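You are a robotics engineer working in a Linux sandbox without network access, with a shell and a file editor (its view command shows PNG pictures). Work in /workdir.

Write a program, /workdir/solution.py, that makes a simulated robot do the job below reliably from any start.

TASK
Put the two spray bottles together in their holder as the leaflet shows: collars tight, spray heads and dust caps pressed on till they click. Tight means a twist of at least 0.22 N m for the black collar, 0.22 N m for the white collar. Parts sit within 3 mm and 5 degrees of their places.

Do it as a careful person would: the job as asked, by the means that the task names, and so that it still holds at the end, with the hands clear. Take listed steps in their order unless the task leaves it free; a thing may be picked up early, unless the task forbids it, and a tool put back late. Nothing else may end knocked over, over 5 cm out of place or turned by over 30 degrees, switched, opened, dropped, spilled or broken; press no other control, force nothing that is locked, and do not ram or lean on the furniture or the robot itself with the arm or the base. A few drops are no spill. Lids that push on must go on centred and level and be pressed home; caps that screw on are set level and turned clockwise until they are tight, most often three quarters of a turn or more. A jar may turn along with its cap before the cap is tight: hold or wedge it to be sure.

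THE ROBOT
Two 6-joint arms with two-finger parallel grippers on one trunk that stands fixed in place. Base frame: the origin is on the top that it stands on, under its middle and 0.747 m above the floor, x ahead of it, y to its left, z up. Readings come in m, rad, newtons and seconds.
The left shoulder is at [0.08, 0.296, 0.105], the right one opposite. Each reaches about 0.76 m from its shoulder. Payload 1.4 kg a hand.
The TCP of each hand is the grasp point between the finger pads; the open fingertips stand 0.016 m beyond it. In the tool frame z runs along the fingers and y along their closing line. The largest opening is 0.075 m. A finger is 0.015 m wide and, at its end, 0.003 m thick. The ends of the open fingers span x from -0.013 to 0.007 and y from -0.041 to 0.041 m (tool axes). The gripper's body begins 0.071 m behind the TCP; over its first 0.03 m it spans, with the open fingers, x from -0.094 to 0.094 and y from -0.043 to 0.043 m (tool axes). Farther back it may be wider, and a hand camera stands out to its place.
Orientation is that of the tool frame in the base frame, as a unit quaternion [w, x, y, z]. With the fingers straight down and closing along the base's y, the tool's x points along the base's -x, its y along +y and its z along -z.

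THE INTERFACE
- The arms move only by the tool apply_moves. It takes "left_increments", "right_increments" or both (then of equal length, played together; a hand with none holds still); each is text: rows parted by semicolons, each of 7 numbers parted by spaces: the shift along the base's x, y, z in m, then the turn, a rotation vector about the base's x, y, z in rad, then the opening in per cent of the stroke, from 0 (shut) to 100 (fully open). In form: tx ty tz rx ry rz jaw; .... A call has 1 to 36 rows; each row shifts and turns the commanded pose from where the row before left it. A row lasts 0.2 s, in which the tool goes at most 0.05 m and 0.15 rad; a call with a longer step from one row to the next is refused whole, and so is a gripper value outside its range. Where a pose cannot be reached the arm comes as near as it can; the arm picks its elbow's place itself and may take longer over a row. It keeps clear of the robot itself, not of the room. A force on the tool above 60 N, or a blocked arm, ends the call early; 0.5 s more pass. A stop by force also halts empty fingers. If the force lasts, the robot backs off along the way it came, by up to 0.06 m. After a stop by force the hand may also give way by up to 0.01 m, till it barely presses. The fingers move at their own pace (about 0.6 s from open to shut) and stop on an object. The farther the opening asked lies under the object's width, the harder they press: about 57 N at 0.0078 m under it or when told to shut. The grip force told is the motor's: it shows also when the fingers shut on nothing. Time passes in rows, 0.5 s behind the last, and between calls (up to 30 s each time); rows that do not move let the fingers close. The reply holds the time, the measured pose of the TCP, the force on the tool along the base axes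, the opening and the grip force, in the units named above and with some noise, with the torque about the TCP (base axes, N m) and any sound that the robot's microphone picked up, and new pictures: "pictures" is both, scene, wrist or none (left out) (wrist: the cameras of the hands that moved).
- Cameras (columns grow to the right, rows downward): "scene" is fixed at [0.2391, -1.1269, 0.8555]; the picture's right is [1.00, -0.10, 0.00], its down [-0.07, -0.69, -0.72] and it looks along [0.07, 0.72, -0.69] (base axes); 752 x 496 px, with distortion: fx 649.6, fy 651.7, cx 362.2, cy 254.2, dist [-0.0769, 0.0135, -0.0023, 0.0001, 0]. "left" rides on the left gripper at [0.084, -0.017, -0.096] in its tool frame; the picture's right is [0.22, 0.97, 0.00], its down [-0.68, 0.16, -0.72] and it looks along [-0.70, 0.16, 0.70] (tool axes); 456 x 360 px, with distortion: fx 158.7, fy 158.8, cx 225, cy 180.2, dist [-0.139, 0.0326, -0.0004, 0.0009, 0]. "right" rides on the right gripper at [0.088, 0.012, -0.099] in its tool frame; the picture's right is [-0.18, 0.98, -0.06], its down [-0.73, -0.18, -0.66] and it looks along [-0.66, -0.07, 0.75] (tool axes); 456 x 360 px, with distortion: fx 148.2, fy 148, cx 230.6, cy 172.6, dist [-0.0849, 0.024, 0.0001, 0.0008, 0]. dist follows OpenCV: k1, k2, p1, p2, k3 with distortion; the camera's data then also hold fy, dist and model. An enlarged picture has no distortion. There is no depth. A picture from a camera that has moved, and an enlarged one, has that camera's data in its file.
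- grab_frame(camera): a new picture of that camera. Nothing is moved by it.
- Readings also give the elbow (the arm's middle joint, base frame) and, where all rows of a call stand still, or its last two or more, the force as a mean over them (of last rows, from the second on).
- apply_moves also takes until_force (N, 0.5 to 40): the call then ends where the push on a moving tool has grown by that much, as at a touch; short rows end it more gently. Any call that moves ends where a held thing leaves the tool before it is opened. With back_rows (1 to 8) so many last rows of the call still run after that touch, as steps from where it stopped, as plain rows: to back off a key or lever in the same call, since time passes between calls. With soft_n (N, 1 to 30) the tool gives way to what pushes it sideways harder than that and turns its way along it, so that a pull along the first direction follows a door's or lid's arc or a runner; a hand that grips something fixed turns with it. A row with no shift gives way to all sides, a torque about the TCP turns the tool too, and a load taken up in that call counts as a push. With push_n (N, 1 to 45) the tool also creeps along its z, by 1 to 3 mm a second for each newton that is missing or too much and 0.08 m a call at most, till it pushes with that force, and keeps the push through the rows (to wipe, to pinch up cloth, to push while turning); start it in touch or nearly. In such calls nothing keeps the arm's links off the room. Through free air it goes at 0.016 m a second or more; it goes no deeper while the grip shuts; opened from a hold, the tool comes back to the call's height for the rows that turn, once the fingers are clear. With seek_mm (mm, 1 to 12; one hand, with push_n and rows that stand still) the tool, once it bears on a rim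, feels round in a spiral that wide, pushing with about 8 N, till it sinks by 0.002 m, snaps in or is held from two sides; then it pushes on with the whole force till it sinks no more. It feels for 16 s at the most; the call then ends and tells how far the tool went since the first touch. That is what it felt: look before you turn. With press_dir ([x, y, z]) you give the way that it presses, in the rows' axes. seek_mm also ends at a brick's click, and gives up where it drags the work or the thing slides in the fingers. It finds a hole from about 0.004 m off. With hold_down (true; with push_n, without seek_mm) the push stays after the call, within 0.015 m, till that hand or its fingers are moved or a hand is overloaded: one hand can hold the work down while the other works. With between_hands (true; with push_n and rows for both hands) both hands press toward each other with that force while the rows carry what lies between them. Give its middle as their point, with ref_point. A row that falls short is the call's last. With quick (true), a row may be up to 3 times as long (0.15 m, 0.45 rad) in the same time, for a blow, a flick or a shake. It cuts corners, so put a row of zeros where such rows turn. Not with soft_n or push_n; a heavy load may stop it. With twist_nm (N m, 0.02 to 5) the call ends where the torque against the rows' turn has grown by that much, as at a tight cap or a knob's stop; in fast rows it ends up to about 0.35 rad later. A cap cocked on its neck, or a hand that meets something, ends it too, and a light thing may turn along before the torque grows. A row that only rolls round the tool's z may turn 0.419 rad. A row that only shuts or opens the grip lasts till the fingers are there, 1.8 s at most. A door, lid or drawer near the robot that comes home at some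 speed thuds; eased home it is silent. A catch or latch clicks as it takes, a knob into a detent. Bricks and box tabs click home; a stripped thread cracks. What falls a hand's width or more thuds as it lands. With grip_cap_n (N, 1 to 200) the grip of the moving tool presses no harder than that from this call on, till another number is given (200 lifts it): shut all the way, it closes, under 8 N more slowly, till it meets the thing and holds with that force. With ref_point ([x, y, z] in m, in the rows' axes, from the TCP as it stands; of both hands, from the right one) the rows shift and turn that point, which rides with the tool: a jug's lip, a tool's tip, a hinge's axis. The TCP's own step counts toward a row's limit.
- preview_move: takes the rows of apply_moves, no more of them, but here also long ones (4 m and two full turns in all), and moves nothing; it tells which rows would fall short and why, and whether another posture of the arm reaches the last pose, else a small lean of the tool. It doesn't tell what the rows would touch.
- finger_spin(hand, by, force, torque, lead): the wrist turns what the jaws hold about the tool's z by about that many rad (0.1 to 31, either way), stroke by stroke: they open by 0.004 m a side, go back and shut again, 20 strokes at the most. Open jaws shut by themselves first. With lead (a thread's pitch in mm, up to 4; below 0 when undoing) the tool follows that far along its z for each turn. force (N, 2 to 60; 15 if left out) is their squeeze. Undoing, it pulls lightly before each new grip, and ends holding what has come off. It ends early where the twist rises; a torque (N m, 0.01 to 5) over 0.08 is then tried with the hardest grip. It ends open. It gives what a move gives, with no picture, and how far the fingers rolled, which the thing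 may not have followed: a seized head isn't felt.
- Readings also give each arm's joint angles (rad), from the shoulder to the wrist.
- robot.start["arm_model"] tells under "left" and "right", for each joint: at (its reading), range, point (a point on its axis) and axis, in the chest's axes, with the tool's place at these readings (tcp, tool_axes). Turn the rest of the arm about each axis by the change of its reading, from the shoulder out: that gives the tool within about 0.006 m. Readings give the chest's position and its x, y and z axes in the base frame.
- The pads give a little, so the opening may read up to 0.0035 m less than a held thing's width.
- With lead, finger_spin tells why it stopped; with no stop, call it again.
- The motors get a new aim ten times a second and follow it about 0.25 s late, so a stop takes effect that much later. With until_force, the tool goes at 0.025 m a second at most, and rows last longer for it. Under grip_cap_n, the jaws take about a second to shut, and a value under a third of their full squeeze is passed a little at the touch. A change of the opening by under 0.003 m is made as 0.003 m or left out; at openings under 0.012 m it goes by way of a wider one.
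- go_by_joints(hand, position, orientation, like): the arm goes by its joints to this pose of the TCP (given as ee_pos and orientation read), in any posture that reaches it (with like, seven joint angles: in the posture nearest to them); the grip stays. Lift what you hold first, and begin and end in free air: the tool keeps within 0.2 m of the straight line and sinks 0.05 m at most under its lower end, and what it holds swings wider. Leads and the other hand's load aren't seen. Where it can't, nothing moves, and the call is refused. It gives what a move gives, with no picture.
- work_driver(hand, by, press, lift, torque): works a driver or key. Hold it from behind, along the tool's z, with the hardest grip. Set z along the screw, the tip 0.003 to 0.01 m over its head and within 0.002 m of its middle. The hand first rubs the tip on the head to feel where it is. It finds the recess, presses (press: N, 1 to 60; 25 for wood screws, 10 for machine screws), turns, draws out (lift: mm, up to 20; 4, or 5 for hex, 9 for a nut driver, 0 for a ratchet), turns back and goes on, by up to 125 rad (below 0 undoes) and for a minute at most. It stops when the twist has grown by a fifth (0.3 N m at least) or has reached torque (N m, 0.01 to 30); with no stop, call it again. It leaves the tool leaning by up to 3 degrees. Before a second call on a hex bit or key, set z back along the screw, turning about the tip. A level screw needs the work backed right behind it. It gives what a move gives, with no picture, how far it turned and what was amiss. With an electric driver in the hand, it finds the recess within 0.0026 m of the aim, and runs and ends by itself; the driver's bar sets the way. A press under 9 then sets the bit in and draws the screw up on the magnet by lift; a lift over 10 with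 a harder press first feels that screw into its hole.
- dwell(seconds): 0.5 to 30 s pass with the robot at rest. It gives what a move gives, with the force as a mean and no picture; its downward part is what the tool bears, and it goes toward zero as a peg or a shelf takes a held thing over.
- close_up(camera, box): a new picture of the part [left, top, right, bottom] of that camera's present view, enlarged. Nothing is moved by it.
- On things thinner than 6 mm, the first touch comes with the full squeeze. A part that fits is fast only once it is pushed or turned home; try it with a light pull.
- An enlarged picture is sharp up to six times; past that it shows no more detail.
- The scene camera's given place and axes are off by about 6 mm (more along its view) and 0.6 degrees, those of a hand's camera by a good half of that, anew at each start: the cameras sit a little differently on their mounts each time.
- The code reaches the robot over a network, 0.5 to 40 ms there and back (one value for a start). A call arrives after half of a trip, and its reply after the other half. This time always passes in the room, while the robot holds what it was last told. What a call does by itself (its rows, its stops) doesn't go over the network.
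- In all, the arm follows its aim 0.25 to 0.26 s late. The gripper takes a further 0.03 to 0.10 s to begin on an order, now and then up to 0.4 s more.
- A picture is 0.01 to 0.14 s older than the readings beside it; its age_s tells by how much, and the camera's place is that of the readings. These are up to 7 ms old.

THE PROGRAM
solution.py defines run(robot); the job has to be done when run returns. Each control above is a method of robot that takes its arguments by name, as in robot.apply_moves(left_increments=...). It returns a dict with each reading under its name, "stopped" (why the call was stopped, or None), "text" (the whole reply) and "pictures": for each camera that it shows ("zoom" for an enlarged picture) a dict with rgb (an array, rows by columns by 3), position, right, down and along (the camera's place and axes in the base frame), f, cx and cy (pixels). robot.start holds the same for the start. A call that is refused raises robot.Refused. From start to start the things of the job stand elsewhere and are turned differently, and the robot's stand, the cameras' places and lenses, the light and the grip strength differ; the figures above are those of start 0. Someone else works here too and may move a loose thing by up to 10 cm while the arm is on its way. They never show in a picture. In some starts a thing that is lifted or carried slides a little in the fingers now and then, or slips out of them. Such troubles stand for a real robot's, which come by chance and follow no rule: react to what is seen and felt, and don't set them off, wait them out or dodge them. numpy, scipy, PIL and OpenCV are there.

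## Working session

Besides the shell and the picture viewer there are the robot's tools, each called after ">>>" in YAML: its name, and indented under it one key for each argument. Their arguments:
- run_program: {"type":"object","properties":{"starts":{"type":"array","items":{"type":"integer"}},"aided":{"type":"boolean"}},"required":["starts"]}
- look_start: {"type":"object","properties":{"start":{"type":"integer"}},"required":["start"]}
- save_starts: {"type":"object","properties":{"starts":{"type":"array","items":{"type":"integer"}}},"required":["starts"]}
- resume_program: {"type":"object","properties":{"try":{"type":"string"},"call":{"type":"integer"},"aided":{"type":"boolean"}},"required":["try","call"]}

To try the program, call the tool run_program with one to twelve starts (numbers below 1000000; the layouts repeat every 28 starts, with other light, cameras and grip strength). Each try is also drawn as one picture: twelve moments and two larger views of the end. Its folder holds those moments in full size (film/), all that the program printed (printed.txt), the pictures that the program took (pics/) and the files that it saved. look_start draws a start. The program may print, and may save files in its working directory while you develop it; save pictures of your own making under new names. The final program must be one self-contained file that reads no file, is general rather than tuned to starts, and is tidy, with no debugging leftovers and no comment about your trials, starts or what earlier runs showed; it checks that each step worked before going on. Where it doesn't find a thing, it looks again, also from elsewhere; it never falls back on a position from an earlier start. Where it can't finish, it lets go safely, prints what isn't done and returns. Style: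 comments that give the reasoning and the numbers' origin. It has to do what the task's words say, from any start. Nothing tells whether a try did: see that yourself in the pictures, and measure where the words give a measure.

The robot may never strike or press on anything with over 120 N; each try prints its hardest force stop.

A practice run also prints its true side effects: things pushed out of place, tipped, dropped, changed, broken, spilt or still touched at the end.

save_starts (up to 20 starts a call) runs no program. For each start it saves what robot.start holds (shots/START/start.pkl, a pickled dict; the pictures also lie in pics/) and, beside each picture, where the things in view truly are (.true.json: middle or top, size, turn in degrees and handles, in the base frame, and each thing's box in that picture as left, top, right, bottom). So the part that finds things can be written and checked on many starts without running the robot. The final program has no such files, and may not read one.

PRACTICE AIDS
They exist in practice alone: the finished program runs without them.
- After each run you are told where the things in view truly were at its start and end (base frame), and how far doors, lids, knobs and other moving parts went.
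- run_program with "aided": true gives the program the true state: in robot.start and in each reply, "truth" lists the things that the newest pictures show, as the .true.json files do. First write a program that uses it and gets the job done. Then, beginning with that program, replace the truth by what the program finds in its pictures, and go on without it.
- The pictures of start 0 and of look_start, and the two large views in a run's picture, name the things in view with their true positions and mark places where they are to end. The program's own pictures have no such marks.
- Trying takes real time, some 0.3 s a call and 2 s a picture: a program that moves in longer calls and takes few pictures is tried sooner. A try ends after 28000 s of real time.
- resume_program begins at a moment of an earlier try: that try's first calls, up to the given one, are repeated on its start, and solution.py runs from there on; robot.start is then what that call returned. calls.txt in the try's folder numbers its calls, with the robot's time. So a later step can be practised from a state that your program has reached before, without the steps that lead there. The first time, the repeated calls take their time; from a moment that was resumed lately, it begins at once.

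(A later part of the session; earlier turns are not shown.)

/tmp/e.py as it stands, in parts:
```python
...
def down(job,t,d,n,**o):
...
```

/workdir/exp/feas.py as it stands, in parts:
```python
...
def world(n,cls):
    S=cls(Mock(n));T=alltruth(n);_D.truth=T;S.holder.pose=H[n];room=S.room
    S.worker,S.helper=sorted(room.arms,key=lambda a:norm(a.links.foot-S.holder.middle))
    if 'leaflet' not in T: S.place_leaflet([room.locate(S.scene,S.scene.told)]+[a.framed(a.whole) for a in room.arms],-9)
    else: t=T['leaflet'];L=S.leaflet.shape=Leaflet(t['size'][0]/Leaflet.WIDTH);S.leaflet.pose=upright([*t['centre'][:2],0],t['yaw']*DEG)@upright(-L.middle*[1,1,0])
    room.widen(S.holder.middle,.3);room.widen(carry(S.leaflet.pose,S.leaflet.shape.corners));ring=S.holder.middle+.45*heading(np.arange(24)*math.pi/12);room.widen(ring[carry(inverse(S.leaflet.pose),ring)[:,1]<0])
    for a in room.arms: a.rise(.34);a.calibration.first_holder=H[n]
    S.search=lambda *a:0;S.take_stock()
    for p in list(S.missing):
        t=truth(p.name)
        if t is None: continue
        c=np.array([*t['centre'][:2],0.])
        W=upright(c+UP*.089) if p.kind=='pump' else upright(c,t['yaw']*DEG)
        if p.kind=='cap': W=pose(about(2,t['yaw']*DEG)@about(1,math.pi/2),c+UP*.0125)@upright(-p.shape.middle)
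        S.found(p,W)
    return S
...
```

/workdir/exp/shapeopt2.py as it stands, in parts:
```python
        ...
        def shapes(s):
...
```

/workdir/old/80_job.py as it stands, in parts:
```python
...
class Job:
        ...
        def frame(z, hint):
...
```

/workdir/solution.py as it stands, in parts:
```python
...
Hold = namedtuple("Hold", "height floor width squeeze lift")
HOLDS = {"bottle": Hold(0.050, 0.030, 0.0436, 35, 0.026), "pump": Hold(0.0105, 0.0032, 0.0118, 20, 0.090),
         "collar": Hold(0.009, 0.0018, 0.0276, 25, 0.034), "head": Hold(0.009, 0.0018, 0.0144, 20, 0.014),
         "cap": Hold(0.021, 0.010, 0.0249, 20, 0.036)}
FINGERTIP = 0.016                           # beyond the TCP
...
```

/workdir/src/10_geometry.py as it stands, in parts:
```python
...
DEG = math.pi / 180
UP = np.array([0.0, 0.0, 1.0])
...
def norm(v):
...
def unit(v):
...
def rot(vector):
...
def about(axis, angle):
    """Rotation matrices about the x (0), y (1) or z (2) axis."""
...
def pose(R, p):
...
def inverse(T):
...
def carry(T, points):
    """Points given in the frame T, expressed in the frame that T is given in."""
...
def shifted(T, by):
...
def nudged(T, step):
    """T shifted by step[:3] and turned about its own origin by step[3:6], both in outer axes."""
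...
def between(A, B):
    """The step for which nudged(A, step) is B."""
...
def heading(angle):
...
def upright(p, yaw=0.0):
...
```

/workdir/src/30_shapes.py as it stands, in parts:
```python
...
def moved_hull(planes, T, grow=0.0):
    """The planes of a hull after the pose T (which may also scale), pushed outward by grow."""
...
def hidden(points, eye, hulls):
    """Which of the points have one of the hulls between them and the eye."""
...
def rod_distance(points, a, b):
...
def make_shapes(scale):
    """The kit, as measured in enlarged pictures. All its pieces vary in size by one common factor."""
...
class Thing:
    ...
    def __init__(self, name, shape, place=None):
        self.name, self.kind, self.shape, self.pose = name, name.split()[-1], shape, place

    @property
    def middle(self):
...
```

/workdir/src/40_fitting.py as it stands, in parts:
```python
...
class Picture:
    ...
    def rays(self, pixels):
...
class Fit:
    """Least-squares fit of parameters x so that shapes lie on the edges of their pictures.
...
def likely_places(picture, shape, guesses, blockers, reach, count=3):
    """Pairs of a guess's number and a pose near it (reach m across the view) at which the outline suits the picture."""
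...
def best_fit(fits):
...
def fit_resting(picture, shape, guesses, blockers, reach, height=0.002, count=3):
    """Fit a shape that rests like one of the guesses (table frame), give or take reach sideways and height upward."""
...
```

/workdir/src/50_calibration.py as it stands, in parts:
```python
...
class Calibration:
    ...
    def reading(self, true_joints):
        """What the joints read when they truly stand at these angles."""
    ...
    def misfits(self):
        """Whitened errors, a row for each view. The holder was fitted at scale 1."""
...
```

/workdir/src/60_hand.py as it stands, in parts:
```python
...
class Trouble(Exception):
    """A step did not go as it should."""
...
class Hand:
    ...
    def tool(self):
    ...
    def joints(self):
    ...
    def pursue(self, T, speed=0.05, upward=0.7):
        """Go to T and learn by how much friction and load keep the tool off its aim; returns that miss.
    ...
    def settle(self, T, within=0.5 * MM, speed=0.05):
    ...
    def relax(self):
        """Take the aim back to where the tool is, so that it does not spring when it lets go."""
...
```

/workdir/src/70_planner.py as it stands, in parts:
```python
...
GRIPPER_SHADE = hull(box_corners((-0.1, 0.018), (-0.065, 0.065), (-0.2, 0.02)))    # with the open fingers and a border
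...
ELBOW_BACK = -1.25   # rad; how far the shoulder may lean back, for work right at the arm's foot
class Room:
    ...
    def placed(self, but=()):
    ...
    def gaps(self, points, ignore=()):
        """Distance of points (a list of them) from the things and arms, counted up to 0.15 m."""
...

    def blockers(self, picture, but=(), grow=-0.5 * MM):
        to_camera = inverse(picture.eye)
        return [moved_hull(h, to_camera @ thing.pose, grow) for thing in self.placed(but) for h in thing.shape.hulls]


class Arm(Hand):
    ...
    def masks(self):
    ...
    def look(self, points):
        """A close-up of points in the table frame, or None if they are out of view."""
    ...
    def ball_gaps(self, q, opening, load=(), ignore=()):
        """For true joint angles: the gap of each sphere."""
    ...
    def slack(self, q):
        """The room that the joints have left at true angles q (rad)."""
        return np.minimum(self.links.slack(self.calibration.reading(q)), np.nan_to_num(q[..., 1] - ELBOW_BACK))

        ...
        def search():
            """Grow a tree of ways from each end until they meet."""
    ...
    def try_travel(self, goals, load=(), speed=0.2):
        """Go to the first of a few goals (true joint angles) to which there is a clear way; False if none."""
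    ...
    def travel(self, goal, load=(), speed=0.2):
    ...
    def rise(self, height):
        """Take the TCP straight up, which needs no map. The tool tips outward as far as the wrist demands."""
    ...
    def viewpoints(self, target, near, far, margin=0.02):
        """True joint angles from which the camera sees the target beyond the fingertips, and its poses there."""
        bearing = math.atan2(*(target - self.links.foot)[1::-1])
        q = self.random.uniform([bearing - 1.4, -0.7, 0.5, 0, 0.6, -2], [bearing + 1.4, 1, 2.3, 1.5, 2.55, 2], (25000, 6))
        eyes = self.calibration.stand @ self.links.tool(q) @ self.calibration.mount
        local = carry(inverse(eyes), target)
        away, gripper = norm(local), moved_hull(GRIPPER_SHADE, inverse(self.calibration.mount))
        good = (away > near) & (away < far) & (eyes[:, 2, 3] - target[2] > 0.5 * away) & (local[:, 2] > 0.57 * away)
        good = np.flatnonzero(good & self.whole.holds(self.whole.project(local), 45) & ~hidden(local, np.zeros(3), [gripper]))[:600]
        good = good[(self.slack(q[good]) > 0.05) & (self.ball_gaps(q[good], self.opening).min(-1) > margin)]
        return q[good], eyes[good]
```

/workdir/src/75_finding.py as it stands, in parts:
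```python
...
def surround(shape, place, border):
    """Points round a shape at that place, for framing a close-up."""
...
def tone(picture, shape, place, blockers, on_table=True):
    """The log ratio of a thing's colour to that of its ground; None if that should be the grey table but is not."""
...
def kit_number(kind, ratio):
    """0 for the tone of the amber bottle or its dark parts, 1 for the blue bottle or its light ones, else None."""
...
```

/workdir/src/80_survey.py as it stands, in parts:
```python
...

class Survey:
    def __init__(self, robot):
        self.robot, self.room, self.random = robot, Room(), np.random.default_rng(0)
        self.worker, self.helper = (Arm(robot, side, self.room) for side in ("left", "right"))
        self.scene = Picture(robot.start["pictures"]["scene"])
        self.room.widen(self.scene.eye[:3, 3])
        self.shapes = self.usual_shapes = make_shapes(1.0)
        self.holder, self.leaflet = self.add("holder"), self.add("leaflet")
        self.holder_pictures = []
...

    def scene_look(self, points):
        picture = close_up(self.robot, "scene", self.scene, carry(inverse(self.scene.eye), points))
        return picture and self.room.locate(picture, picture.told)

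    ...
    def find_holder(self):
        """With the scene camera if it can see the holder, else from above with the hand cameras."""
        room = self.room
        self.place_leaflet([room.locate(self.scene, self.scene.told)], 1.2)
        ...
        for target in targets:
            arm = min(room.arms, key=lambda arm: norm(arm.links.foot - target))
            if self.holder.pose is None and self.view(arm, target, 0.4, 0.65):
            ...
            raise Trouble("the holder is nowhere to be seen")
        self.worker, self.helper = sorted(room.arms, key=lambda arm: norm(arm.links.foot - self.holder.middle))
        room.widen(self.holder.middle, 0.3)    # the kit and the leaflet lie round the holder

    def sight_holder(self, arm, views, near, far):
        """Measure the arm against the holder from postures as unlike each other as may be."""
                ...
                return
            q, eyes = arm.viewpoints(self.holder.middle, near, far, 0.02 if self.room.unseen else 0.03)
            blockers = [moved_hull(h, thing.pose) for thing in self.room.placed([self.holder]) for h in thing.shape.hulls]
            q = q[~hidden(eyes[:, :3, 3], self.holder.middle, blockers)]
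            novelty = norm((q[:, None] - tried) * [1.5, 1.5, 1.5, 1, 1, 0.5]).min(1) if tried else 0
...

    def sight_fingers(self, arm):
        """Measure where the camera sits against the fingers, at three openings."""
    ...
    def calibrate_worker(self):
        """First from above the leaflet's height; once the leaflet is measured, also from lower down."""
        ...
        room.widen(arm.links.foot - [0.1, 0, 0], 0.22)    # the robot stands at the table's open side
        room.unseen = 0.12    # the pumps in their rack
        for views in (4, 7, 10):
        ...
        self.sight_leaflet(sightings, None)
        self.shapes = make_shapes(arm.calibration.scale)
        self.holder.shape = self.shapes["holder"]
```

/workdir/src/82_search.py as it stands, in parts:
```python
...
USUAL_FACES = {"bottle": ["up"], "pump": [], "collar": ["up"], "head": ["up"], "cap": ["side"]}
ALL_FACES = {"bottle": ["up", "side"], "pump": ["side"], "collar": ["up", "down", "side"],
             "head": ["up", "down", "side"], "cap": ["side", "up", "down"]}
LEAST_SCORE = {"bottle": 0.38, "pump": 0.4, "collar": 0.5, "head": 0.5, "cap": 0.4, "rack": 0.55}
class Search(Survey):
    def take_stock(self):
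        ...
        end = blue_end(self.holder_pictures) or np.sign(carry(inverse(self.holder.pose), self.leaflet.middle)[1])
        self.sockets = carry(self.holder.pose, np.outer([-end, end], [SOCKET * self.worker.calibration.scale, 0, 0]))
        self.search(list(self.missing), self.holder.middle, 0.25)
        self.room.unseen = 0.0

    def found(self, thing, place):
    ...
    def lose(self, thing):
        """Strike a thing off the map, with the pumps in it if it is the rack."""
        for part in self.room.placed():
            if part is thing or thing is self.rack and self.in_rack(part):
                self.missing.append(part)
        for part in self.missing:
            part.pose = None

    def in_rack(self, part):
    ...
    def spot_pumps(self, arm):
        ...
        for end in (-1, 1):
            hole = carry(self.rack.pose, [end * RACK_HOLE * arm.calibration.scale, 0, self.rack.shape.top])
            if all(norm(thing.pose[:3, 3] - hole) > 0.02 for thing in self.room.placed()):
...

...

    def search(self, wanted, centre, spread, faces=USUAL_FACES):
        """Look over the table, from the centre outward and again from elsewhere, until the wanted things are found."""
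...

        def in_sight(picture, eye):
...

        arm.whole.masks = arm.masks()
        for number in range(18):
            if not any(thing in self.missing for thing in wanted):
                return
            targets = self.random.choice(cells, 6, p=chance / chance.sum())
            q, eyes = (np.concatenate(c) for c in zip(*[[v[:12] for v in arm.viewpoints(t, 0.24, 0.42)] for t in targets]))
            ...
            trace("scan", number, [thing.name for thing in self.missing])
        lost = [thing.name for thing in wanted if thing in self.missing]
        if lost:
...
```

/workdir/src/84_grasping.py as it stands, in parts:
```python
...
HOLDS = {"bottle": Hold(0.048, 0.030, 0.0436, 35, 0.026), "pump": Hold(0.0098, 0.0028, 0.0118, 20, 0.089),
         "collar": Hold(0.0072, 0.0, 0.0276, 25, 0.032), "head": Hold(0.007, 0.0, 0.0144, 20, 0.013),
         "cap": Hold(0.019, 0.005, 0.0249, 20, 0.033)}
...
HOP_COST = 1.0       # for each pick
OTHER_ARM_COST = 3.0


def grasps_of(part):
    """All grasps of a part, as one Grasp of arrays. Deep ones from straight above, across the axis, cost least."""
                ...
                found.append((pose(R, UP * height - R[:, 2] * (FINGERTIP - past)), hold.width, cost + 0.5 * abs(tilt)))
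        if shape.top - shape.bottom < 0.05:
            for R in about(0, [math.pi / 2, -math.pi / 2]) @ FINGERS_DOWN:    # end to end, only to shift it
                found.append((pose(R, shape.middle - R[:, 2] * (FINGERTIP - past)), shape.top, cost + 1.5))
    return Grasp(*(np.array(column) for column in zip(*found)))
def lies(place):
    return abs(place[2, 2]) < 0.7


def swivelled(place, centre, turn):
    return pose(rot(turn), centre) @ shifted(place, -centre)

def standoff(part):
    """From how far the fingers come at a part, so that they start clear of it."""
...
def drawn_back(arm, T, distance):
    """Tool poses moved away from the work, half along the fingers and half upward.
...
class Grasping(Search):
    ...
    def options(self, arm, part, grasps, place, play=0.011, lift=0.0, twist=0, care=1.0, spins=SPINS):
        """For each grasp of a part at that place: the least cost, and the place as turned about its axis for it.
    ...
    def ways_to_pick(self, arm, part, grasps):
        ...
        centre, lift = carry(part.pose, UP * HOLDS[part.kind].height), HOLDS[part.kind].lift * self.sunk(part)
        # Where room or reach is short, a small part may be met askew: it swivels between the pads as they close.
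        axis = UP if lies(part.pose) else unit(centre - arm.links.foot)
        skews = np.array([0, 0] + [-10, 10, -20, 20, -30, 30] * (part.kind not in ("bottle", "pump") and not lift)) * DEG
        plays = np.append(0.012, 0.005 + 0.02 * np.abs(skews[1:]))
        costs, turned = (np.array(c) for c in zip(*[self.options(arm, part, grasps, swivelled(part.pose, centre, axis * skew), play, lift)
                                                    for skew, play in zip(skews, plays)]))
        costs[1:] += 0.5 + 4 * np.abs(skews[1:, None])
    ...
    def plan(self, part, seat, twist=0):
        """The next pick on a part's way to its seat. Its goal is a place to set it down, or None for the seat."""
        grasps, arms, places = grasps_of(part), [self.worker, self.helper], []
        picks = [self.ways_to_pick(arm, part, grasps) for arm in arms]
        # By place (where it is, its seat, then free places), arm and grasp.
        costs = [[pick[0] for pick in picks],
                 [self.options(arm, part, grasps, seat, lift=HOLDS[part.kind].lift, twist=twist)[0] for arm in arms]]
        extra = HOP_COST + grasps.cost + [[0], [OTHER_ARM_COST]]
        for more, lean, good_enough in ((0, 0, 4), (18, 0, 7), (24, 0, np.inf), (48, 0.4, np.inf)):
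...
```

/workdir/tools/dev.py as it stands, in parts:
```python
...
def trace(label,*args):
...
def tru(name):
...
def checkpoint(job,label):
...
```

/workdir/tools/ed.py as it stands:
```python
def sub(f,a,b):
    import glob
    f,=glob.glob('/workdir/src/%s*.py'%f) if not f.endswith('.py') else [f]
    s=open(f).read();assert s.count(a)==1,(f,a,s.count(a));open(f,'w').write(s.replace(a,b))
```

```bash
cd /workdir && python - <<'E'
exec(open('tools/ed.py').read())
sub('84','"head": Hold(0.007,','"head": Hold(0.0083,')
sub('84','''        # Where room or reach is short, a small part may be met askew: it swivels between the pads as they close.
        axis = UP if lies(part.pose) else unit(centre - arm.links.foot)
        skews = np.array([0, 0] + [-10, 10, -20, 20, -30, 30] * (part.kind not in ("bottle", "pump") and not lift)) * DEG
        plays = np.append(0.012, 0.005 + 0.02 * np.abs(skews[1:]))
        costs, turned = (np.array(c) for c in zip(*[self.options(arm, part, grasps, swivelled(part.pose, centre, axis * skew), play, lift)
                                                    for skew, play in zip(skews, plays)]))''','''        # Where room is short the jaws open less, or meet a small lying part askew: it swivels as they close.
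        skews = np.array([0, 0] + [-10, 10, -20, 20] * (lies(part.pose) and is_small(part))) * DEG
        plays = np.append(0.012, 0.006 + 0.02 * np.abs(skews[1:]))
        places = upright(centre, skews) @ shifted(part.pose, -centre)
        costs, turned = (np.array(c) for c in zip(*[self.options(arm, part, grasps, place, play, lift)
                                                    for place, play in zip(places, plays)]))''')
sub('84','''def swivelled(place, centre, turn):
    return pose(rot(turn), centre) @ shifted(place, -centre)''','''def is_small(part):
    return part.kind in ("collar", "head", "cap")''')
sub('84','    return abs(place[2, 2]) < 0.7','    return bool(abs(place[2, 2]) < 0.7)')
sub('84','if shape.top - shape.bottom < 0.05:','if is_small(part):')
sub('84','OTHER_ARM_COST = 3.0','FAR_ARM_COST = 3.0   # for the arm that stands farther from the holder')
sub('84','extra = HOP_COST + grasps.cost + [[0], [OTHER_ARM_COST]]','extra = HOP_COST + grasps.cost + [[0], [FAR_ARM_COST]]')
sub('84','grasps, arms, places = grasps_of(part), [self.worker, self.helper], []','grasps, arms, places = grasps_of(part), self.arms_by_distance(self.holder.middle), []')
sub('84','''Its goal is a place to set it down, or None for the seat."""''','''Its goal is a place to set it down, or None for the seat.

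        Returns None if the fingers cannot get round the part where it is.
        """''')
sub('84','''        # By place (where''','''        if not np.isfinite([pick[0] for pick in picks]).any():
            return None
        # By place (where''')
sub('80','''        self.worker, self.helper = sorted(room.arms, key=lambda arm: norm(arm.links.foot - self.holder.middle))''','''        self.worker, self.helper = self.arms_by_distance(self.holder.middle)''')
sub('80','''            arm = min(room.arms, key=lambda arm: norm(arm.links.foot - target))''','''            arm = self.arms_by_distance(target)[0]''')
sub('80','''    def scene_look(''','''    def arms_by_distance(self, point):
        return sorted(self.room.arms, key=lambda arm: norm(arm.links.foot - point))

    def scene_look(''')
sub('80','''        self.holder.shape = self.shapes["holder"]
''','''        self.holder.shape = self.shapes["holder"]
        # The other arm takes the holder as measured here, so that both share one table frame.
        self.helper.calibration = Calibration(self.helper.links, self.helper.calibration.told_mount, self.holder.pose,
                                              holder=([0] * 3, [1e-5] * 3), scale=([self.scale], [1e-5]))

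    def park(self, arm):
        """Fold an arm up, as far as may be from where the other one works."""
        q = self.random.uniform([-2.4, -0.6, 1.0, 0.3, 1.4, -0.2], [2.4, 0.1, 2.0, 1.45, 1.7, 0.2], (600, 6))
        q = q[(arm.slack(q) > 0.05) & (arm.ball_gaps(q, arm.opening).min(-1) > 0.03) & (arm.links.tool(q)[:, 2, 3] > 0.2)]
        other = next(other for other in self.room.arms if other is not arm)
        centres = np.concatenate(arm.balls(q, arm.opening)[1], -2) * [1, 1, 0]
        apart = np.minimum(rod_distance(centres, other.links.foot, self.holder.middle), 0.25).mean(-1)
        if not arm.try_travel(q[np.argsort(0.01 * norm(q - arm.joints) - apart)]):
            raise Trouble(f"the {arm.side} arm cannot get out of the way")

    def employ(self, arm):
        """Let this arm be the one that works; the first time, it has to be measured."""
        if arm is self.worker:
            return
        self.park(self.worker)
        if len(arm.calibration.hand_views) < 6:
            for views, far in ((3, 0.55), (6, 0.45), (9, 0.4)):
                self.sight_fingers(arm)
                self.sight_holder(arm, views, 0.45 * far, far)
        self.worker, self.helper = arm, self.worker
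''')
sub('80','''        self.shapes = make_shapes(arm.calibration.scale)
''','''        self.scale = arm.calibration.scale
        self.shapes = make_shapes(self.scale)
''')
sub('80','''            q, eyes = arm.viewpoints(self.holder.middle, near, far, 0.02 if self.room.unseen else 0.03)
            blockers = [moved_hull(h, thing.pose) for thing in self.room.placed([self.holder]) for h in thing.shape.hulls]
            q = q[~hidden(eyes[:, :3, 3], self.holder.middle, blockers)]''','''            q, eyes = arm.viewpoints(self.holder.middle, near, far, 0.02 if self.room.unseen else 0.035)
            q = q[self.room.in_sight(self.holder, self.holder.middle, eyes)]''')
sub('82','SOCKET * self.worker.calibration.scale','SOCKET * self.scale')
sub('82','RACK_HOLE * arm.calibration.scale','RACK_HOLE * self.scale')
sub('82','''        for part in self.room.placed():
            if part is thing or thing is self.rack and self.in_rack(part):
                self.missing.append(part)
        for part in self.missing:
            part.pose = None''','''        lost = [part for part in self.room.placed() if part is thing or thing is self.rack and self.in_rack(part)]
        for part in lost:
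            part.last_seen, part.pose = part.middle, None
        self.missing += lost''')
sub('30','''name, name.split()[-1], shape, place
''','''name, name.split()[-1], shape, place
        self.last_seen = None
''')
sub('70','''    def blockers(self''','''    def in_sight(self, thing, point, eyes):
        """From which of the camera poses nothing else stands before this point of the thing."""
        return ~hidden(eyes[:, :3, 3], point, [moved_hull(h, other.pose) for other in self.placed([thing]) for h in other.shape.hulls])

    def blockers(self''')
sub('70','''        """The room that the joints have left at true angles q (rad)."""
        return np.minimum(self.links.slack(self.calibration.reading(q)), np.nan_to_num(q[..., 1] - ELBOW_BACK))''','''        """The room that the joints have left at true angles q (rad). A nearly straight elbow leaves none for corrections."""
        posture = np.minimum(q[..., 1] - ELBOW_BACK, 0.4 * (q[..., 2] - 0.44))
        return np.minimum(self.links.slack(self.calibration.reading(q)), np.nan_to_num(posture))''')
s=open('src/70_planner.py').read();a=s.index('        q = self.random.uniform([bearing - 1.4')
open('src/70_planner.py','w').write(s[:a]+'''        # Any way that the hand can be turned, with the target anywhere in the picture.
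        turns = self.links.tool(self.random.uniform([bearing - 1.4, 0, 0.8, 0.6, 0.6, -2], [bearing + 1.4, 0, 3.3, 0.6, 2.55, 2], (4000, 6)))
        away = self.random.uniform(near, far, len(turns))
        local = self.whole.rays(self.random.uniform(45, self.whole.size - 45, (len(turns), 2))) * away[:, None]
        tools = pose(turns[:, :3, :3], target) @ upright(-carry(self.calibration.mount, local))
        q, eyes = self.calibration.joints(tools), tools @ self.calibration.mount
        good = (eyes[:, 2, 3] - target[2] > 0.5 * away) & (local[:, 2] > 0.57 * away) & (self.slack(q) > 0.05)
        good &= (q[:, 1] > -0.7) & (np.abs(q[:, 4] - math.pi / 2) < 1)
        good = np.flatnonzero(good & ~hidden(local, np.zeros(3), [moved_hull(GRIPPER_SHADE, inverse(self.calibration.mount))]))[:600]
        good = good[self.ball_gaps(q[good], self.opening).min(-1) > margin]
        return q[good], eyes[good]


''')
E
cat > src/85_handling.py <<'E'
# ---------------------------------------------------------------------------------------------
# Picking parts up and setting them down.
# ---------------------------------------------------------------------------------------------

PADS = upright([0, 0, 0.009])    # where they touch a part, in the tool frame


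class Handling(Grasping):
    held = None     # the part in the worker's hand
    grip = None     # its pose in the tool frame
    width = None    # its thickness between the pads

    @property
    def held_pose(self):
        return self.worker.tool @ self.grip

    def load(self):
        balls = self.held.shape.balls()
        return [np.column_stack([carry(self.grip, balls[:, :3]), balls[:, 3]])]

    def sighting(self, part, guesses, reach, height):
        """A close-up of a resting part and its fit from each guess; None for one that the picture does not bear out."""
        points = surround(part.shape, part.pose, reach + 0.004)
        picture = self.worker.look(points[points[:, 2] > part.pose[2, 3] - 0.04 - reach])    # not a pump's hidden tube
        if picture is None:
            return None, [None] * len(guesses)
        blockers = self.room.blockers(picture, [part])
        if self.held:
            blockers += [moved_hull(h, inverse(picture.eye) @ self.held_pose) for h in self.held.shape.hulls]
        fits = [fit_resting(picture, part.shape, [guess], blockers, reach, height) for guess in guesses]
        trace("see " + part.name, *[x for fit in fits if fit for x in (fit, fit.x * 1e3)], fits[0] and fits[0].pose[:3, 3] * 1e3)
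        return picture, [fit if fit and fit.score > LEAST_SCORE[part.kind] - 0.05 and len(fit.support) > 50
                         and abs(fit.x[2]) < 0.003 + 2 * height else None for fit in fits]

    def measure(self, part, reach, height=0.001):
        """Place a resting part anew, within reach of where it is thought to be; False if it is not there."""
        _, (fit,) = self.sighting(part, [part.pose], reach, height)
        if fit:
            part.pose = fit.pose
        return bool(fit)

    def come_close(self, part, side):
        """Bring the camera near a part, as much as may be on that side of it."""
        arm, target = self.worker, carry(part.pose, UP * HOLDS[part.kind].height)
        q, eyes = arm.viewpoints(target, 0.14 if is_small(part) else 0.18, 0.28, 0.025)
        away = eyes[:, :3, 3] - target
        merit = unit(away) @ unit(side + UP) - 4 * norm(away) - 0.1 * norm(q - arm.joints) + 9 * self.room.in_sight(part, target, eyes)
        arm.try_travel(q[np.argsort(-merit)])

    def inspect(self, part):
        """Make sure from close by that a loose part is what and where it seems, and which end of it is which."""
        lead = 0.0
        flip = pose(about(0, math.pi), 2 * part.shape.middle)
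        for side in np.outer([1, -1], part.pose[:3, 2]) if lies(part.pose) else [-UP]:
            self.come_close(part, side)
            guesses = [part.pose, part.pose @ flip] if is_small(part) else [part.pose]
            picture, fits = self.sighting(part, guesses, 0.007 if self.sunk(part) else 0.014, 0.002)
            best = best_fit(filter(None, fits))
            if best is None:
                return False
            part.pose = best.pose if best is fits[0] else best.pose @ flip
            scores = [fit.score if fit else LEAST_SCORE[part.kind] - 0.1 for fit in fits]
            lead += scores[0] - scores[-1]
            if not self.sunk(part):
                number = kit_number(part.kind, tone(picture, part.shape, part.pose, self.room.blockers(picture, [part])))
                if number is not None and self.kits[number][part.kind] is not part:
                    return False
        trace("lead", lead)
        if lead < 0:
            part.pose = part.pose @ flip
        return True

    def track_down(self, part):
        """Have a fresh, close sighting of a loose part. If it is no longer where it was, search from there."""
        for _ in range(4):
            place = part.last_seen if part.pose is None else part.middle
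            self.employ(next(arm for arm in self.arms_by_distance(place) if len(arm.calibration.hand_views) >= 6))
            if part.pose is None:
                self.worker.rise(0.14)
                self.search([part], place, 0.09, ALL_FACES)
            if self.inspect(part):
                return
            self.mistakes.append((part.kind, part.pose[:3, 3]))
            self.lose(self.rack if self.in_rack(part) else part)
        raise Trouble(f"the {part.name} is not found")

    def measure_held(self):
        """Fit the held part in the hand camera's picture, for it may have slid or turned between the pads."""
        arm, part = self.worker, self.held
        if abs(arm.opening + 0.0012 - self.width) > 0.0027:    # the pads give
            raise Trouble(f"the fingers are not on the {part.name}")
        picture = arm.look(surround(part.shape, self.held_pose, 0.012))
        to_camera, blockers = inverse(arm.calibration.mount), self.room.blockers(picture)
        from_pads = inverse(PADS) @ self.grip

        def place(x):
            return [to_camera @ nudged(PADS, x) @ from_pads]

        def fitted(spread, start):
            return Fit([(picture, part.shape, blockers)], place, spread, start, (12, 8, 4, 2.5))

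        guesses = [place([0, 0, 0, 0, tilt, 0])[0] for tilt in np.linspace(-0.3, 0.3, 21)]
        starts = [between(PADS, arm.calibration.mount @ T @ inverse(from_pads))
                  for _, T in likely_places(picture, part.shape, guesses, blockers, 0.01)]
        slid = best_fit(fitted([0.005, 0.001, 0.005, 0.02, 0.2, 0.02], start) for start in [None] + starts)
        # One camera tells distance poorly, so if the part has hardly moved, what was known of it still counts.
        fit = slid if norm(slid.x[:3]) > 0.002 else fitted([0.0006, 0.001, 0.0006, 0.01, 0.04, 0.01], slid.x)
        trace("held " + part.name, fit, fit.x * 1e3, "w", arm.opening * 1e3)
        if fit.score < LEAST_SCORE[part.kind] - 0.12:
            raise Trouble(f"the {part.name} is not seen in the hand")
        self.grip = nudged(PADS, fit.x) @ from_pads

    def seize(self, part, pick):
        """Shut the fingers on a part, looking twice on the way: someone may have moved it."""
        self.employ(pick.arm)
        arm, grasp = self.worker, pick.turned @ pick.grasp.tool
        arm.asked_opening = pick.opening + pick.grasp.width * (self.scale - 1)
        arm.travel(arm.calibration.joints(drawn_back(arm, part.pose @ grasp, standoff(part))))
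        for reach, distance in ((0.008, 0.6 * standoff(part)), (0.004, 0)):
            if not self.measure(part, reach):
                raise Trouble(f"the {part.name} is not where it was")
            arm.settle(drawn_back(arm, part.pose @ grasp, distance), 0.0007 + 0.02 * distance)
        self.grip = inverse(arm.tool) @ part.pose @ pick.turned
        self.grip[1, 3] = inverse(pick.grasp.tool)[1, 3]    # the jaws centre it
        self.held, self.width, part.pose = part, pick.grasp.width * self.scale, None
        arm.grip(0, grip_cap_n=HOLDS[part.kind].squeeze)
        self.measure_held()

    def pick_up(self, part, pick):
        sunk = self.sunk(part)
        self.seize(part, pick)
        arm = self.worker
        arm.pursue(shifted(arm.tool, UP * HOLDS[part.kind].lift) if sunk else drawn_back(arm, arm.tool, standoff(part)))

    def bring(self, places, lift, twist=0):
        """Carry the held part to lift above the handiest of the places. Returns that place, turned to suit the arm."""
        arm, grasp = self.worker, Grasp(inverse(self.grip)[None], np.array([self.width]), 0)
        choices = [self.options(arm, self.held, grasp, place, 0.008, lift, twist, care=0.3) for place in places]
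        (cost,), (place,) = min(choices, key=lambda choice: choice[0][0])
        if not np.isfinite(cost):
            raise Trouble(f"the {self.held.name} cannot be set down as it is held")
        arm.travel(arm.calibration.joints(shifted(place, UP * lift) @ grasp.tool[0]), self.load(), 0.15)
        self.measure_held()
        return place

    def lower(self, place, height):
        """Take the held part straight down from that height to a place. Returns how far short of it the part stopped."""
        arm, T, past = self.worker, place @ inverse(self.grip), []
        arm.settle(shifted(T, UP * height))
        while height > -0.006:
            height -= np.clip(height / 5, 0.0015, 0.01)
            miss = arm.pursue(shifted(T, UP * height), upward=0)
            left = height - miss[2]
            past.append((height, left))
            trace("lower", height * 1e3, miss * 1e3, arm.force)
            # The force reading is too coarse for parts this light; being held up shows in the way made.
            earlier = [was for asked, was in past if asked - height > 0.004]
            if left < 0.0006 or earlier and earlier[-1] - left < 0.001:
                break
        return left

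    def release(self):
        arm, part = self.worker, self.held
        part.pose, self.held = self.held_pose, None
        arm.relax()
        arm.grip(arm.opening + 0.009)
        arm.pursue(drawn_back(arm, arm.tool, standoff(part)))

    def set_down(self, places):
        part, place = self.held, self.bring(places, 0.012)
        self.lower(place, 0.012)
        self.release()
        part.pose = place

    def draw_out(self, part):
        """With the shut fingertips behind it, draw a part to where the fingers can get round it."""
        arm, count = self.worker, 6000
        centre, height = part.middle * [1, 1, 0], min(1.2 * part.middle[2], 0.014)
        ways, behind = heading(self.random.uniform(0, 2 * math.pi, count)), self.random.uniform(0.012, 0.045, (count, 1))
        bearing = math.atan2(*(centre - arm.links.foot)[1::-1])
        turns = arm.links.tool(self.random.uniform([bearing - 0.4, 0, 1.4, 0.6, 1.1, -2], [bearing + 0.4, 0, 3.1, 0.6, 2, 2], (count, 6)))
        starts = pose(turns[:, :3, :3], centre + UP * height - ways * behind) @ upright(-UP * FINGERTIP)
        ends = shifted(starts, ways * (behind + 0.045))
        stations = [shifted(starts, UP * 0.025), starts, ends, shifted(ends, UP * 0.025 - ways * 0.006)]
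        room = np.min([self.room.gaps(centre + UP * 0.005 + ways * far, [part, arm]) for far in (0.02, 0.04, 0.06)], 0)
        cost = (np.abs(norm(centre + ways * 0.06 - arm.links.foot) - 0.33) - np.minimum(room, 0.04) + behind[:, 0]
                + 0.03 * turns[:, 2, 2] + 0.02 * np.abs((turns[:, :3, 0] * ways).sum(1)))
        left = np.flatnonzero(room > part.shape.radius)
        for number, T in enumerate(stations):
            q = arm.calibration.joints(T[left])
            left, q = left[arm.slack(q) > 0.04], q[arm.slack(q) > 0.04]
            left = left[arm.ball_gaps(q, 0.002, ignore=[part] * (number > 1)).min(-1) > 0.003]
        if not len(left):
            raise Trouble(f"the fingers cannot get at the {part.name}")
        above, start, end, clear = (T[left[cost[left].argmin()]] for T in stations)
        trace("draw", len(left), start, end[:3, 3])
        arm.asked_opening = 0.002
        arm.travel(arm.calibration.joints(above))
        arm.settle(above, 0.001)
        for T in (start, start, shifted(start, (end - start)[:3, 3] / 2), end, clear):
            arm.pursue(T, 0.03)
        self.lose(part)

    def fetch(self, part, seat, twist):
        """Get a part into a hand in such a way that it can go to its seat."""
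        for _ in range(6):
            self.track_down(part)
            pick = self.plan(part, seat, twist)
            if pick is None:
                self.draw_out(part)
                continue
            self.pick_up(part, pick)
            if pick.goal is None:
                return
            self.set_down([pick.goal])
        raise Trouble(f"no grasp takes the {part.name} to its place")


E
python - <<'E'
exec(open('/workdir/tools/ed.py').read())
sub('82','''        self.search(list(self.missing), self.holder.middle, 0.25)
        self.room.unseen = 0.0
''','''        self.search(list(self.missing), self.holder.middle, 0.25, USUAL_FACES)
''')
sub('82','''spread, faces=USUAL_FACES):''','''spread, faces):''')
sub('82','''        arm.whole.masks = arm.masks()
        for number in range(18):
            if not any(thing in self.missing for thing in wanted):
                return
''','''        arm.whole.masks, room.unseen = arm.masks(), TALLEST_PART
        for number in range(18):
            if not any(thing in self.missing for thing in wanted):
                break
''')
sub('82','''        lost = [thing.name for thing in wanted if''','''        room.unseen = 0.0
        lost = [thing.name for thing in wanted if''')
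sub('80','room.unseen = 0.12    # the pumps in their rack','room.unseen = TALLEST_PART')
sub('80','class Survey:','TALLEST_PART = 0.12    # the pumps in their rack\n\n\nclass Survey:')
sub('84','shape.top, cost + 1.5','shape.top / scale, cost + 1.5')
sub('84','def grasps_of(part):','def grasps_of(part, scale):')
sub('84','grasps_of(part), self','grasps_of(part, self.scale), self')
sub('/workdir/exp/feas.py','S.search=lambda','S.scale=1;S.search=lambda')
E
cat > exp/t1.py <<'E'
def put(S,part,base,rise,twist=0):
    seat=lambda:upright((base.pose[:3,3] if isinstance(base,Thing) else base)+UP*rise*S.scale)
    for i in range(4):
        try: S.fetch(part,seat(),twist);break
        except Trouble as t:
            trace('TROUBLE',t,tru(part.name))
            if S.held: S.release();S.lose(part)
    lift=HOLDS[part.kind].lift;place=S.bring([seat()],lift,twist)
    if isinstance(base,Thing): S.measure(base,.004);place[:3,3]=seat()[:3,3]
    d=unit((place[:3,3]-carry(S.worker.tool,S.worker.calibration.mount[:3,3]))*[1,1,0]);l=np.cross(UP,d)
    for o in (0*d,d,-d,l,-l,2*d,-2*d):
        left=S.lower(shifted(place,o*.0012),lift);trace('LEFT',part.name,left*1e3,o);lift=left+.004
        if left<.002: break
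    S.place=place
@guarded
def run(robot):
    S=Handling(robot);S.find_holder();S.calibrate_worker();a=S.worker
    trace('cal',norm(a.calibration.misfits()),S.holder.pose[:2,3])
    S.take_stock();S.holder_pictures=[];checkpoint(S,'stock')
    def done(p): S.release();p.pose=S.place;S.measure(p,.004,.003);trace(tru(p.name))
    for k,s in zip(S.kits,S.sockets): put(S,k['bottle'],s,.008);done(k['bottle'])
    for k in S.kits: put(S,k['pump'],k['bottle'],.0903);done(k['pump'])
    checkpoint(S,'pumps')
    k=S.kits[0];put(S,k['collar'],k['bottle'],.087,6);checkpoint(S,'collar')
E
python tools/build.py exp/t1.py; python exp/feas.py 0 26
```

```text
Traceback (most recent call last):
  File "/workdir/exp/feas.py", line 36, in <module>
    r=S.plan(p,seat,6*(kind=='collar'));L=LOG[-1];o+='>'*(hop>0)+'*'*(r.arm is not W)+('E' if L[5]!=HOLDS[kind].width else L[3][5:])+'~'*int(L[9]>.012)+('(%.1f)'%L[7][:3].sum())*int(L[7][:3].sum()>2)
                                          ~~~^^^^
IndexError: list index out of range
```

>>> run_program:
  starts: [8,24,5,15,16]
  aided: true

```text
start 8: the program ran to its end; ended at 402 s after 364 calls; force stops 0; side effects: mist vinegar collar is still touched; picture: runs/027_start8/film.png
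truly, at the start (base frame, m): amber glass bottle middle [0.29, -0.251, 0.036], turned 67.0 degrees; black spray pump middle [0.544, -0.414, 0.051], turned 13.0 degrees; blue glass bottle middle [0.431, -0.306, 0.036], turned 78.0 degrees; white spray pump middle [0.499, -0.378, 0.051], turned 38.0 degrees; black collar middle [0.238, -0.326, 0.001], turned 161.0 degrees; black spray head middle [0.255, -0.428, -0.002], turned -52.0 degrees; grey dust cap middle [0.479, -0.213, 0.003], turned -29.0 degrees; white collar middle [0.434, -0.438, 0.001], turned 13.0 degrees; white spray head middle [0.382, -0.544, -0.002], turned 159.0 degrees; clear dust cap middle [0.399, -0.492, 0.003], turned -132.0 degrees; pump rack middle [0.521, -0.396, 0.035], turned -39.0 degrees; leaflet middle [0.495, -0.061, 0.123], turned -31.0 degrees
truly, at the end (base frame, m): amber glass bottle middle [0.326, -0.339, 0.044], turned 47.0 degrees; black spray pump middle [0.325, -0.339, 0.061], turned 13.0 degrees; blue glass bottle middle [0.38, -0.379, 0.044], turned 75.0 degrees; white spray pump middle [0.381, -0.379, 0.061], turned 38.0 degrees; black collar middle [0.326, -0.339, 0.096], turned 122.0 degrees; black spray head middle [0.255, -0.428, -0.002], turned -52.0 degrees; grey dust cap middle [0.479, -0.213, 0.003], turned -29.0 degrees; white collar middle [0.434, -0.438, 0.001], turned 13.0 degrees; white spray head middle [0.382, -0.544, -0.002], turned 159.0 degrees; clear dust cap middle [0.399, -0.492, 0.003], turned -132.0 degrees; pump rack middle [0.521, -0.396, 0.035], turned -38.0 degrees; leaflet middle [0.495, -0.061, 0.123], turned -31.0 degrees

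start 24: the program ran to its end; ended at 293 s after 237 calls; force stops 0; side effects: none; picture: runs/027_start24/film.png
truly, at the start (base frame, m): amber glass bottle middle [0.219, -0.195, 0.038], turned -91.0 degrees; black spray pump middle [0.267, -0.365, 0.053], turned -141.0 degrees; blue glass bottle middle [0.035, -0.152, 0.038], turned -60.0 degrees; white spray pump middle [0.251, -0.308, 0.053], turned -16.0 degrees; black collar middle [0.067, -0.603, 0.002], turned 75.0 degrees; black spray head middle [0.239, -0.025, -0.001], turned 18.0 degrees; grey dust cap middle [0.147, -0.554, 0.004], turned -83.0 degrees; white collar middle [-0.055, -0.516, 0.002], turned 118.0 degrees; white spray head middle [0.05, -0.068, -0.001], turned 2.0 degrees; clear dust cap middle [0.171, -0.372, 0.004], turned -134.0 degrees; pump rack middle [0.259, -0.337, 0.037], turned -74.0 degrees; leaflet middle [0.47, -0.203, 0.116], turned -104.0 degrees
truly, at the end (base frame, m): amber glass bottle middle [0.142, -0.178, 0.046], turned -81.0 degrees; black spray pump middle [0.141, -0.178, 0.063], turned -81.0 degrees; blue glass bottle middle [0.132, -0.246, 0.046], turned -40.0 degrees; white spray pump middle [0.251, -0.308, 0.053], turned -16.0 degrees; black collar middle [0.067, -0.603, 0.002], turned 75.0 degrees; black spray head middle [0.239, -0.025, -0.001], turned 18.0 degrees; grey dust cap middle [0.147, -0.554, 0.004], turned -83.0 degrees; white spray head middle [0.05, -0.068, -0.001], turned 2.0 degrees; pump rack middle [0.259, -0.337, 0.037], turned -74.0 degrees; leaflet middle [0.47, -0.203, 0.116], turned -104.0 degrees

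start 5: the program ran to its end; ended at 353 s after 381 calls; force stops 0; side effects: mist vinegar collar is still touched; picture: runs/027_start5/film.png
truly, at the start (base frame, m): amber glass bottle middle [0.099, -0.127, 0.039], turned 135.0 degrees; blue glass bottle middle [0.333, -0.294, 0.039], turned 99.0 degrees; black collar middle [0.542, -0.54, 0.005], turned 130.0 degrees; black spray head middle [0.439, -0.681, 0.003], turned 32.0 degrees; grey dust cap middle [0.454, -0.288, 0.008], turned -29.0 degrees; white collar middle [0.155, -0.419, 0.005], turned -2.0 degrees; white spray head middle [0.653, -0.5, 0.003], turned 126.0 degrees; clear dust cap middle [0.379, -0.213, 0.008], turned -52.0 degrees; pump rack middle [0.415, -0.494, 0.039], turned -92.0 degrees; leaflet middle [0.514, -0.132, 0.126], turned -52.0 degrees
truly, at the end (base frame, m): amber glass bottle middle [0.259, -0.328, 0.047], turned 45.0 degrees; black spray pump middle [0.259, -0.328, 0.063], turned 35.0 degrees; blue glass bottle middle [0.304, -0.373, 0.047], turned 79.0 degrees; white spray pump middle [0.304, -0.372, 0.063], turned -20.0 degrees; black collar middle [0.259, -0.328, 0.099], turned -160.0 degrees; black spray head middle [0.439, -0.681, 0.003], turned 32.0 degrees; grey dust cap middle [0.454, -0.288, 0.008], turned -29.0 degrees; white collar middle [0.155, -0.419, 0.005], turned -2.0 degrees; white spray head middle [0.653, -0.5, 0.003], turned 126.0 degrees; clear dust cap middle [0.379, -0.213, 0.008], turned -52.0 degrees; pump rack middle [0.415, -0.495, 0.039], turned -92.0 degrees; leaflet middle [0.514, -0.132, 0.126], turned -52.0 degrees

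start 15: the program ran to its end; ended at 314 s after 300 calls; force stops 0; side effects: mist vinegar collar is still touched; picture: runs/027_start15/film.png
truly, at the start (base frame, m): amber glass bottle middle [0.272, -0.115, 0.038], turned -51.0 degrees; black spray pump middle [0.396, -0.473, 0.054], turned -89.0 degrees; blue glass bottle middle [0.156, -0.239, 0.038], turned -53.0 degrees; white spray pump middle [0.395, -0.413, 0.054], turned -163.0 degrees; black collar middle [0.171, -0.497, 0.002], turned -68.0 degrees; black spray head middle [0.377, -0.296, -0.001], turned 147.0 degrees; grey dust cap middle [0.321, -0.283, 0.005], turned 57.0 degrees; white collar middle [0.069, -0.152, 0.002], turned -103.0 degrees; white spray head middle [0.362, -0.577, -0.001], turned -169.0 degrees; clear dust cap middle [0.39, -0.702, 0.005], turned 134.0 degrees; pump rack middle [0.396, -0.443, 0.037], turned -89.0 degrees
truly, at the end (base frame, m): amber glass bottle middle [0.221, -0.304, 0.046], turned -102.0 degrees; black spray pump middle [0.221, -0.304, 0.064], turned -62.0 degrees; blue glass bottle middle [0.263, -0.357, 0.046], turned -73.0 degrees; white spray pump middle [0.263, -0.357, 0.064], turned -163.0 degrees; black collar middle [0.221, -0.304, 0.101], turned 22.0 degrees; black spray head middle [0.377, -0.296, -0.001], turned 147.0 degrees; grey dust cap middle [0.321, -0.283, 0.005], turned 57.0 degrees; white collar middle [0.069, -0.152, 0.002], turned -103.0 degrees; white spray head middle [0.362, -0.577, -0.001], turned -169.0 degrees; clear dust cap middle [0.39, -0.702, 0.005], turned 134.0 degrees; pump rack middle [0.396, -0.442, 0.037], turned -89.0 degrees; leaflet middle [0.56, -0.2, 0.119], turned -58.0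 degrees

start 16: the program ran to its end; ended at 338 s after 331 calls; force stops 0; side effects: mist vinegar collar is still touched; picture: runs/027_start16/film.png
truly, at the start (base frame, m): amber glass bottle middle [0.348, -0.19, 0.038], turned -136.0 degrees; black spray pump middle [0.431, -0.286, 0.053], turned 117.0 degrees; blue glass bottle middle [0.171, -0.187, 0.038], turned -16.0 degrees; white spray pump middle [0.474, -0.322, 0.053], turned -52.0 degrees; black collar middle [0.073, -0.166, 0.004], turned -131.0 degrees; black spray head middle [0.33, -0.386, 0.001], turned -133.0 degrees; grey dust cap middle [0.494, -0.568, 0.006], turned -22.0 degrees; white spray head middle [0.44, -0.209, 0.001], turned 64.0 degrees; clear dust cap middle [0.131, -0.387, 0.006], turned -34.0 degrees; pump rack middle [0.452, -0.304, 0.037], turned -40.0 degrees; leaflet middle [0.455, -0.06, 0.122], turned -40.0 degrees
truly, at the end (base frame, m): amber glass bottle middle [0.242, -0.272, 0.046], turned -146.0 degrees; black spray pump middle [0.243, -0.272, 0.062], turned 126.0 degrees; blue glass bottle middle [0.292, -0.314, 0.046], turned -56.0 degrees; white spray pump middle [0.292, -0.314, 0.062], turned -52.0 degrees; black collar middle [0.242, -0.272, 0.098], turned -141.0 degrees; black spray head middle [0.33, -0.386, 0.001], turned -133.0 degrees; grey dust cap middle [0.494, -0.568, 0.006], turned -22.0 degrees; white collar middle [0.283, -0.213, 0.004], turned -60.0 degrees; white spray head middle [0.44, -0.209, 0.001], turned 64.0 degrees; clear dust cap middle [0.131, -0.387, 0.006], turned -34.0 degrees; pump rack middle [0.452, -0.304, 0.037], turned -40.0 degrees; leaflet middle [0.455, -0.06, 0.122], turned -40.0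 degrees
```

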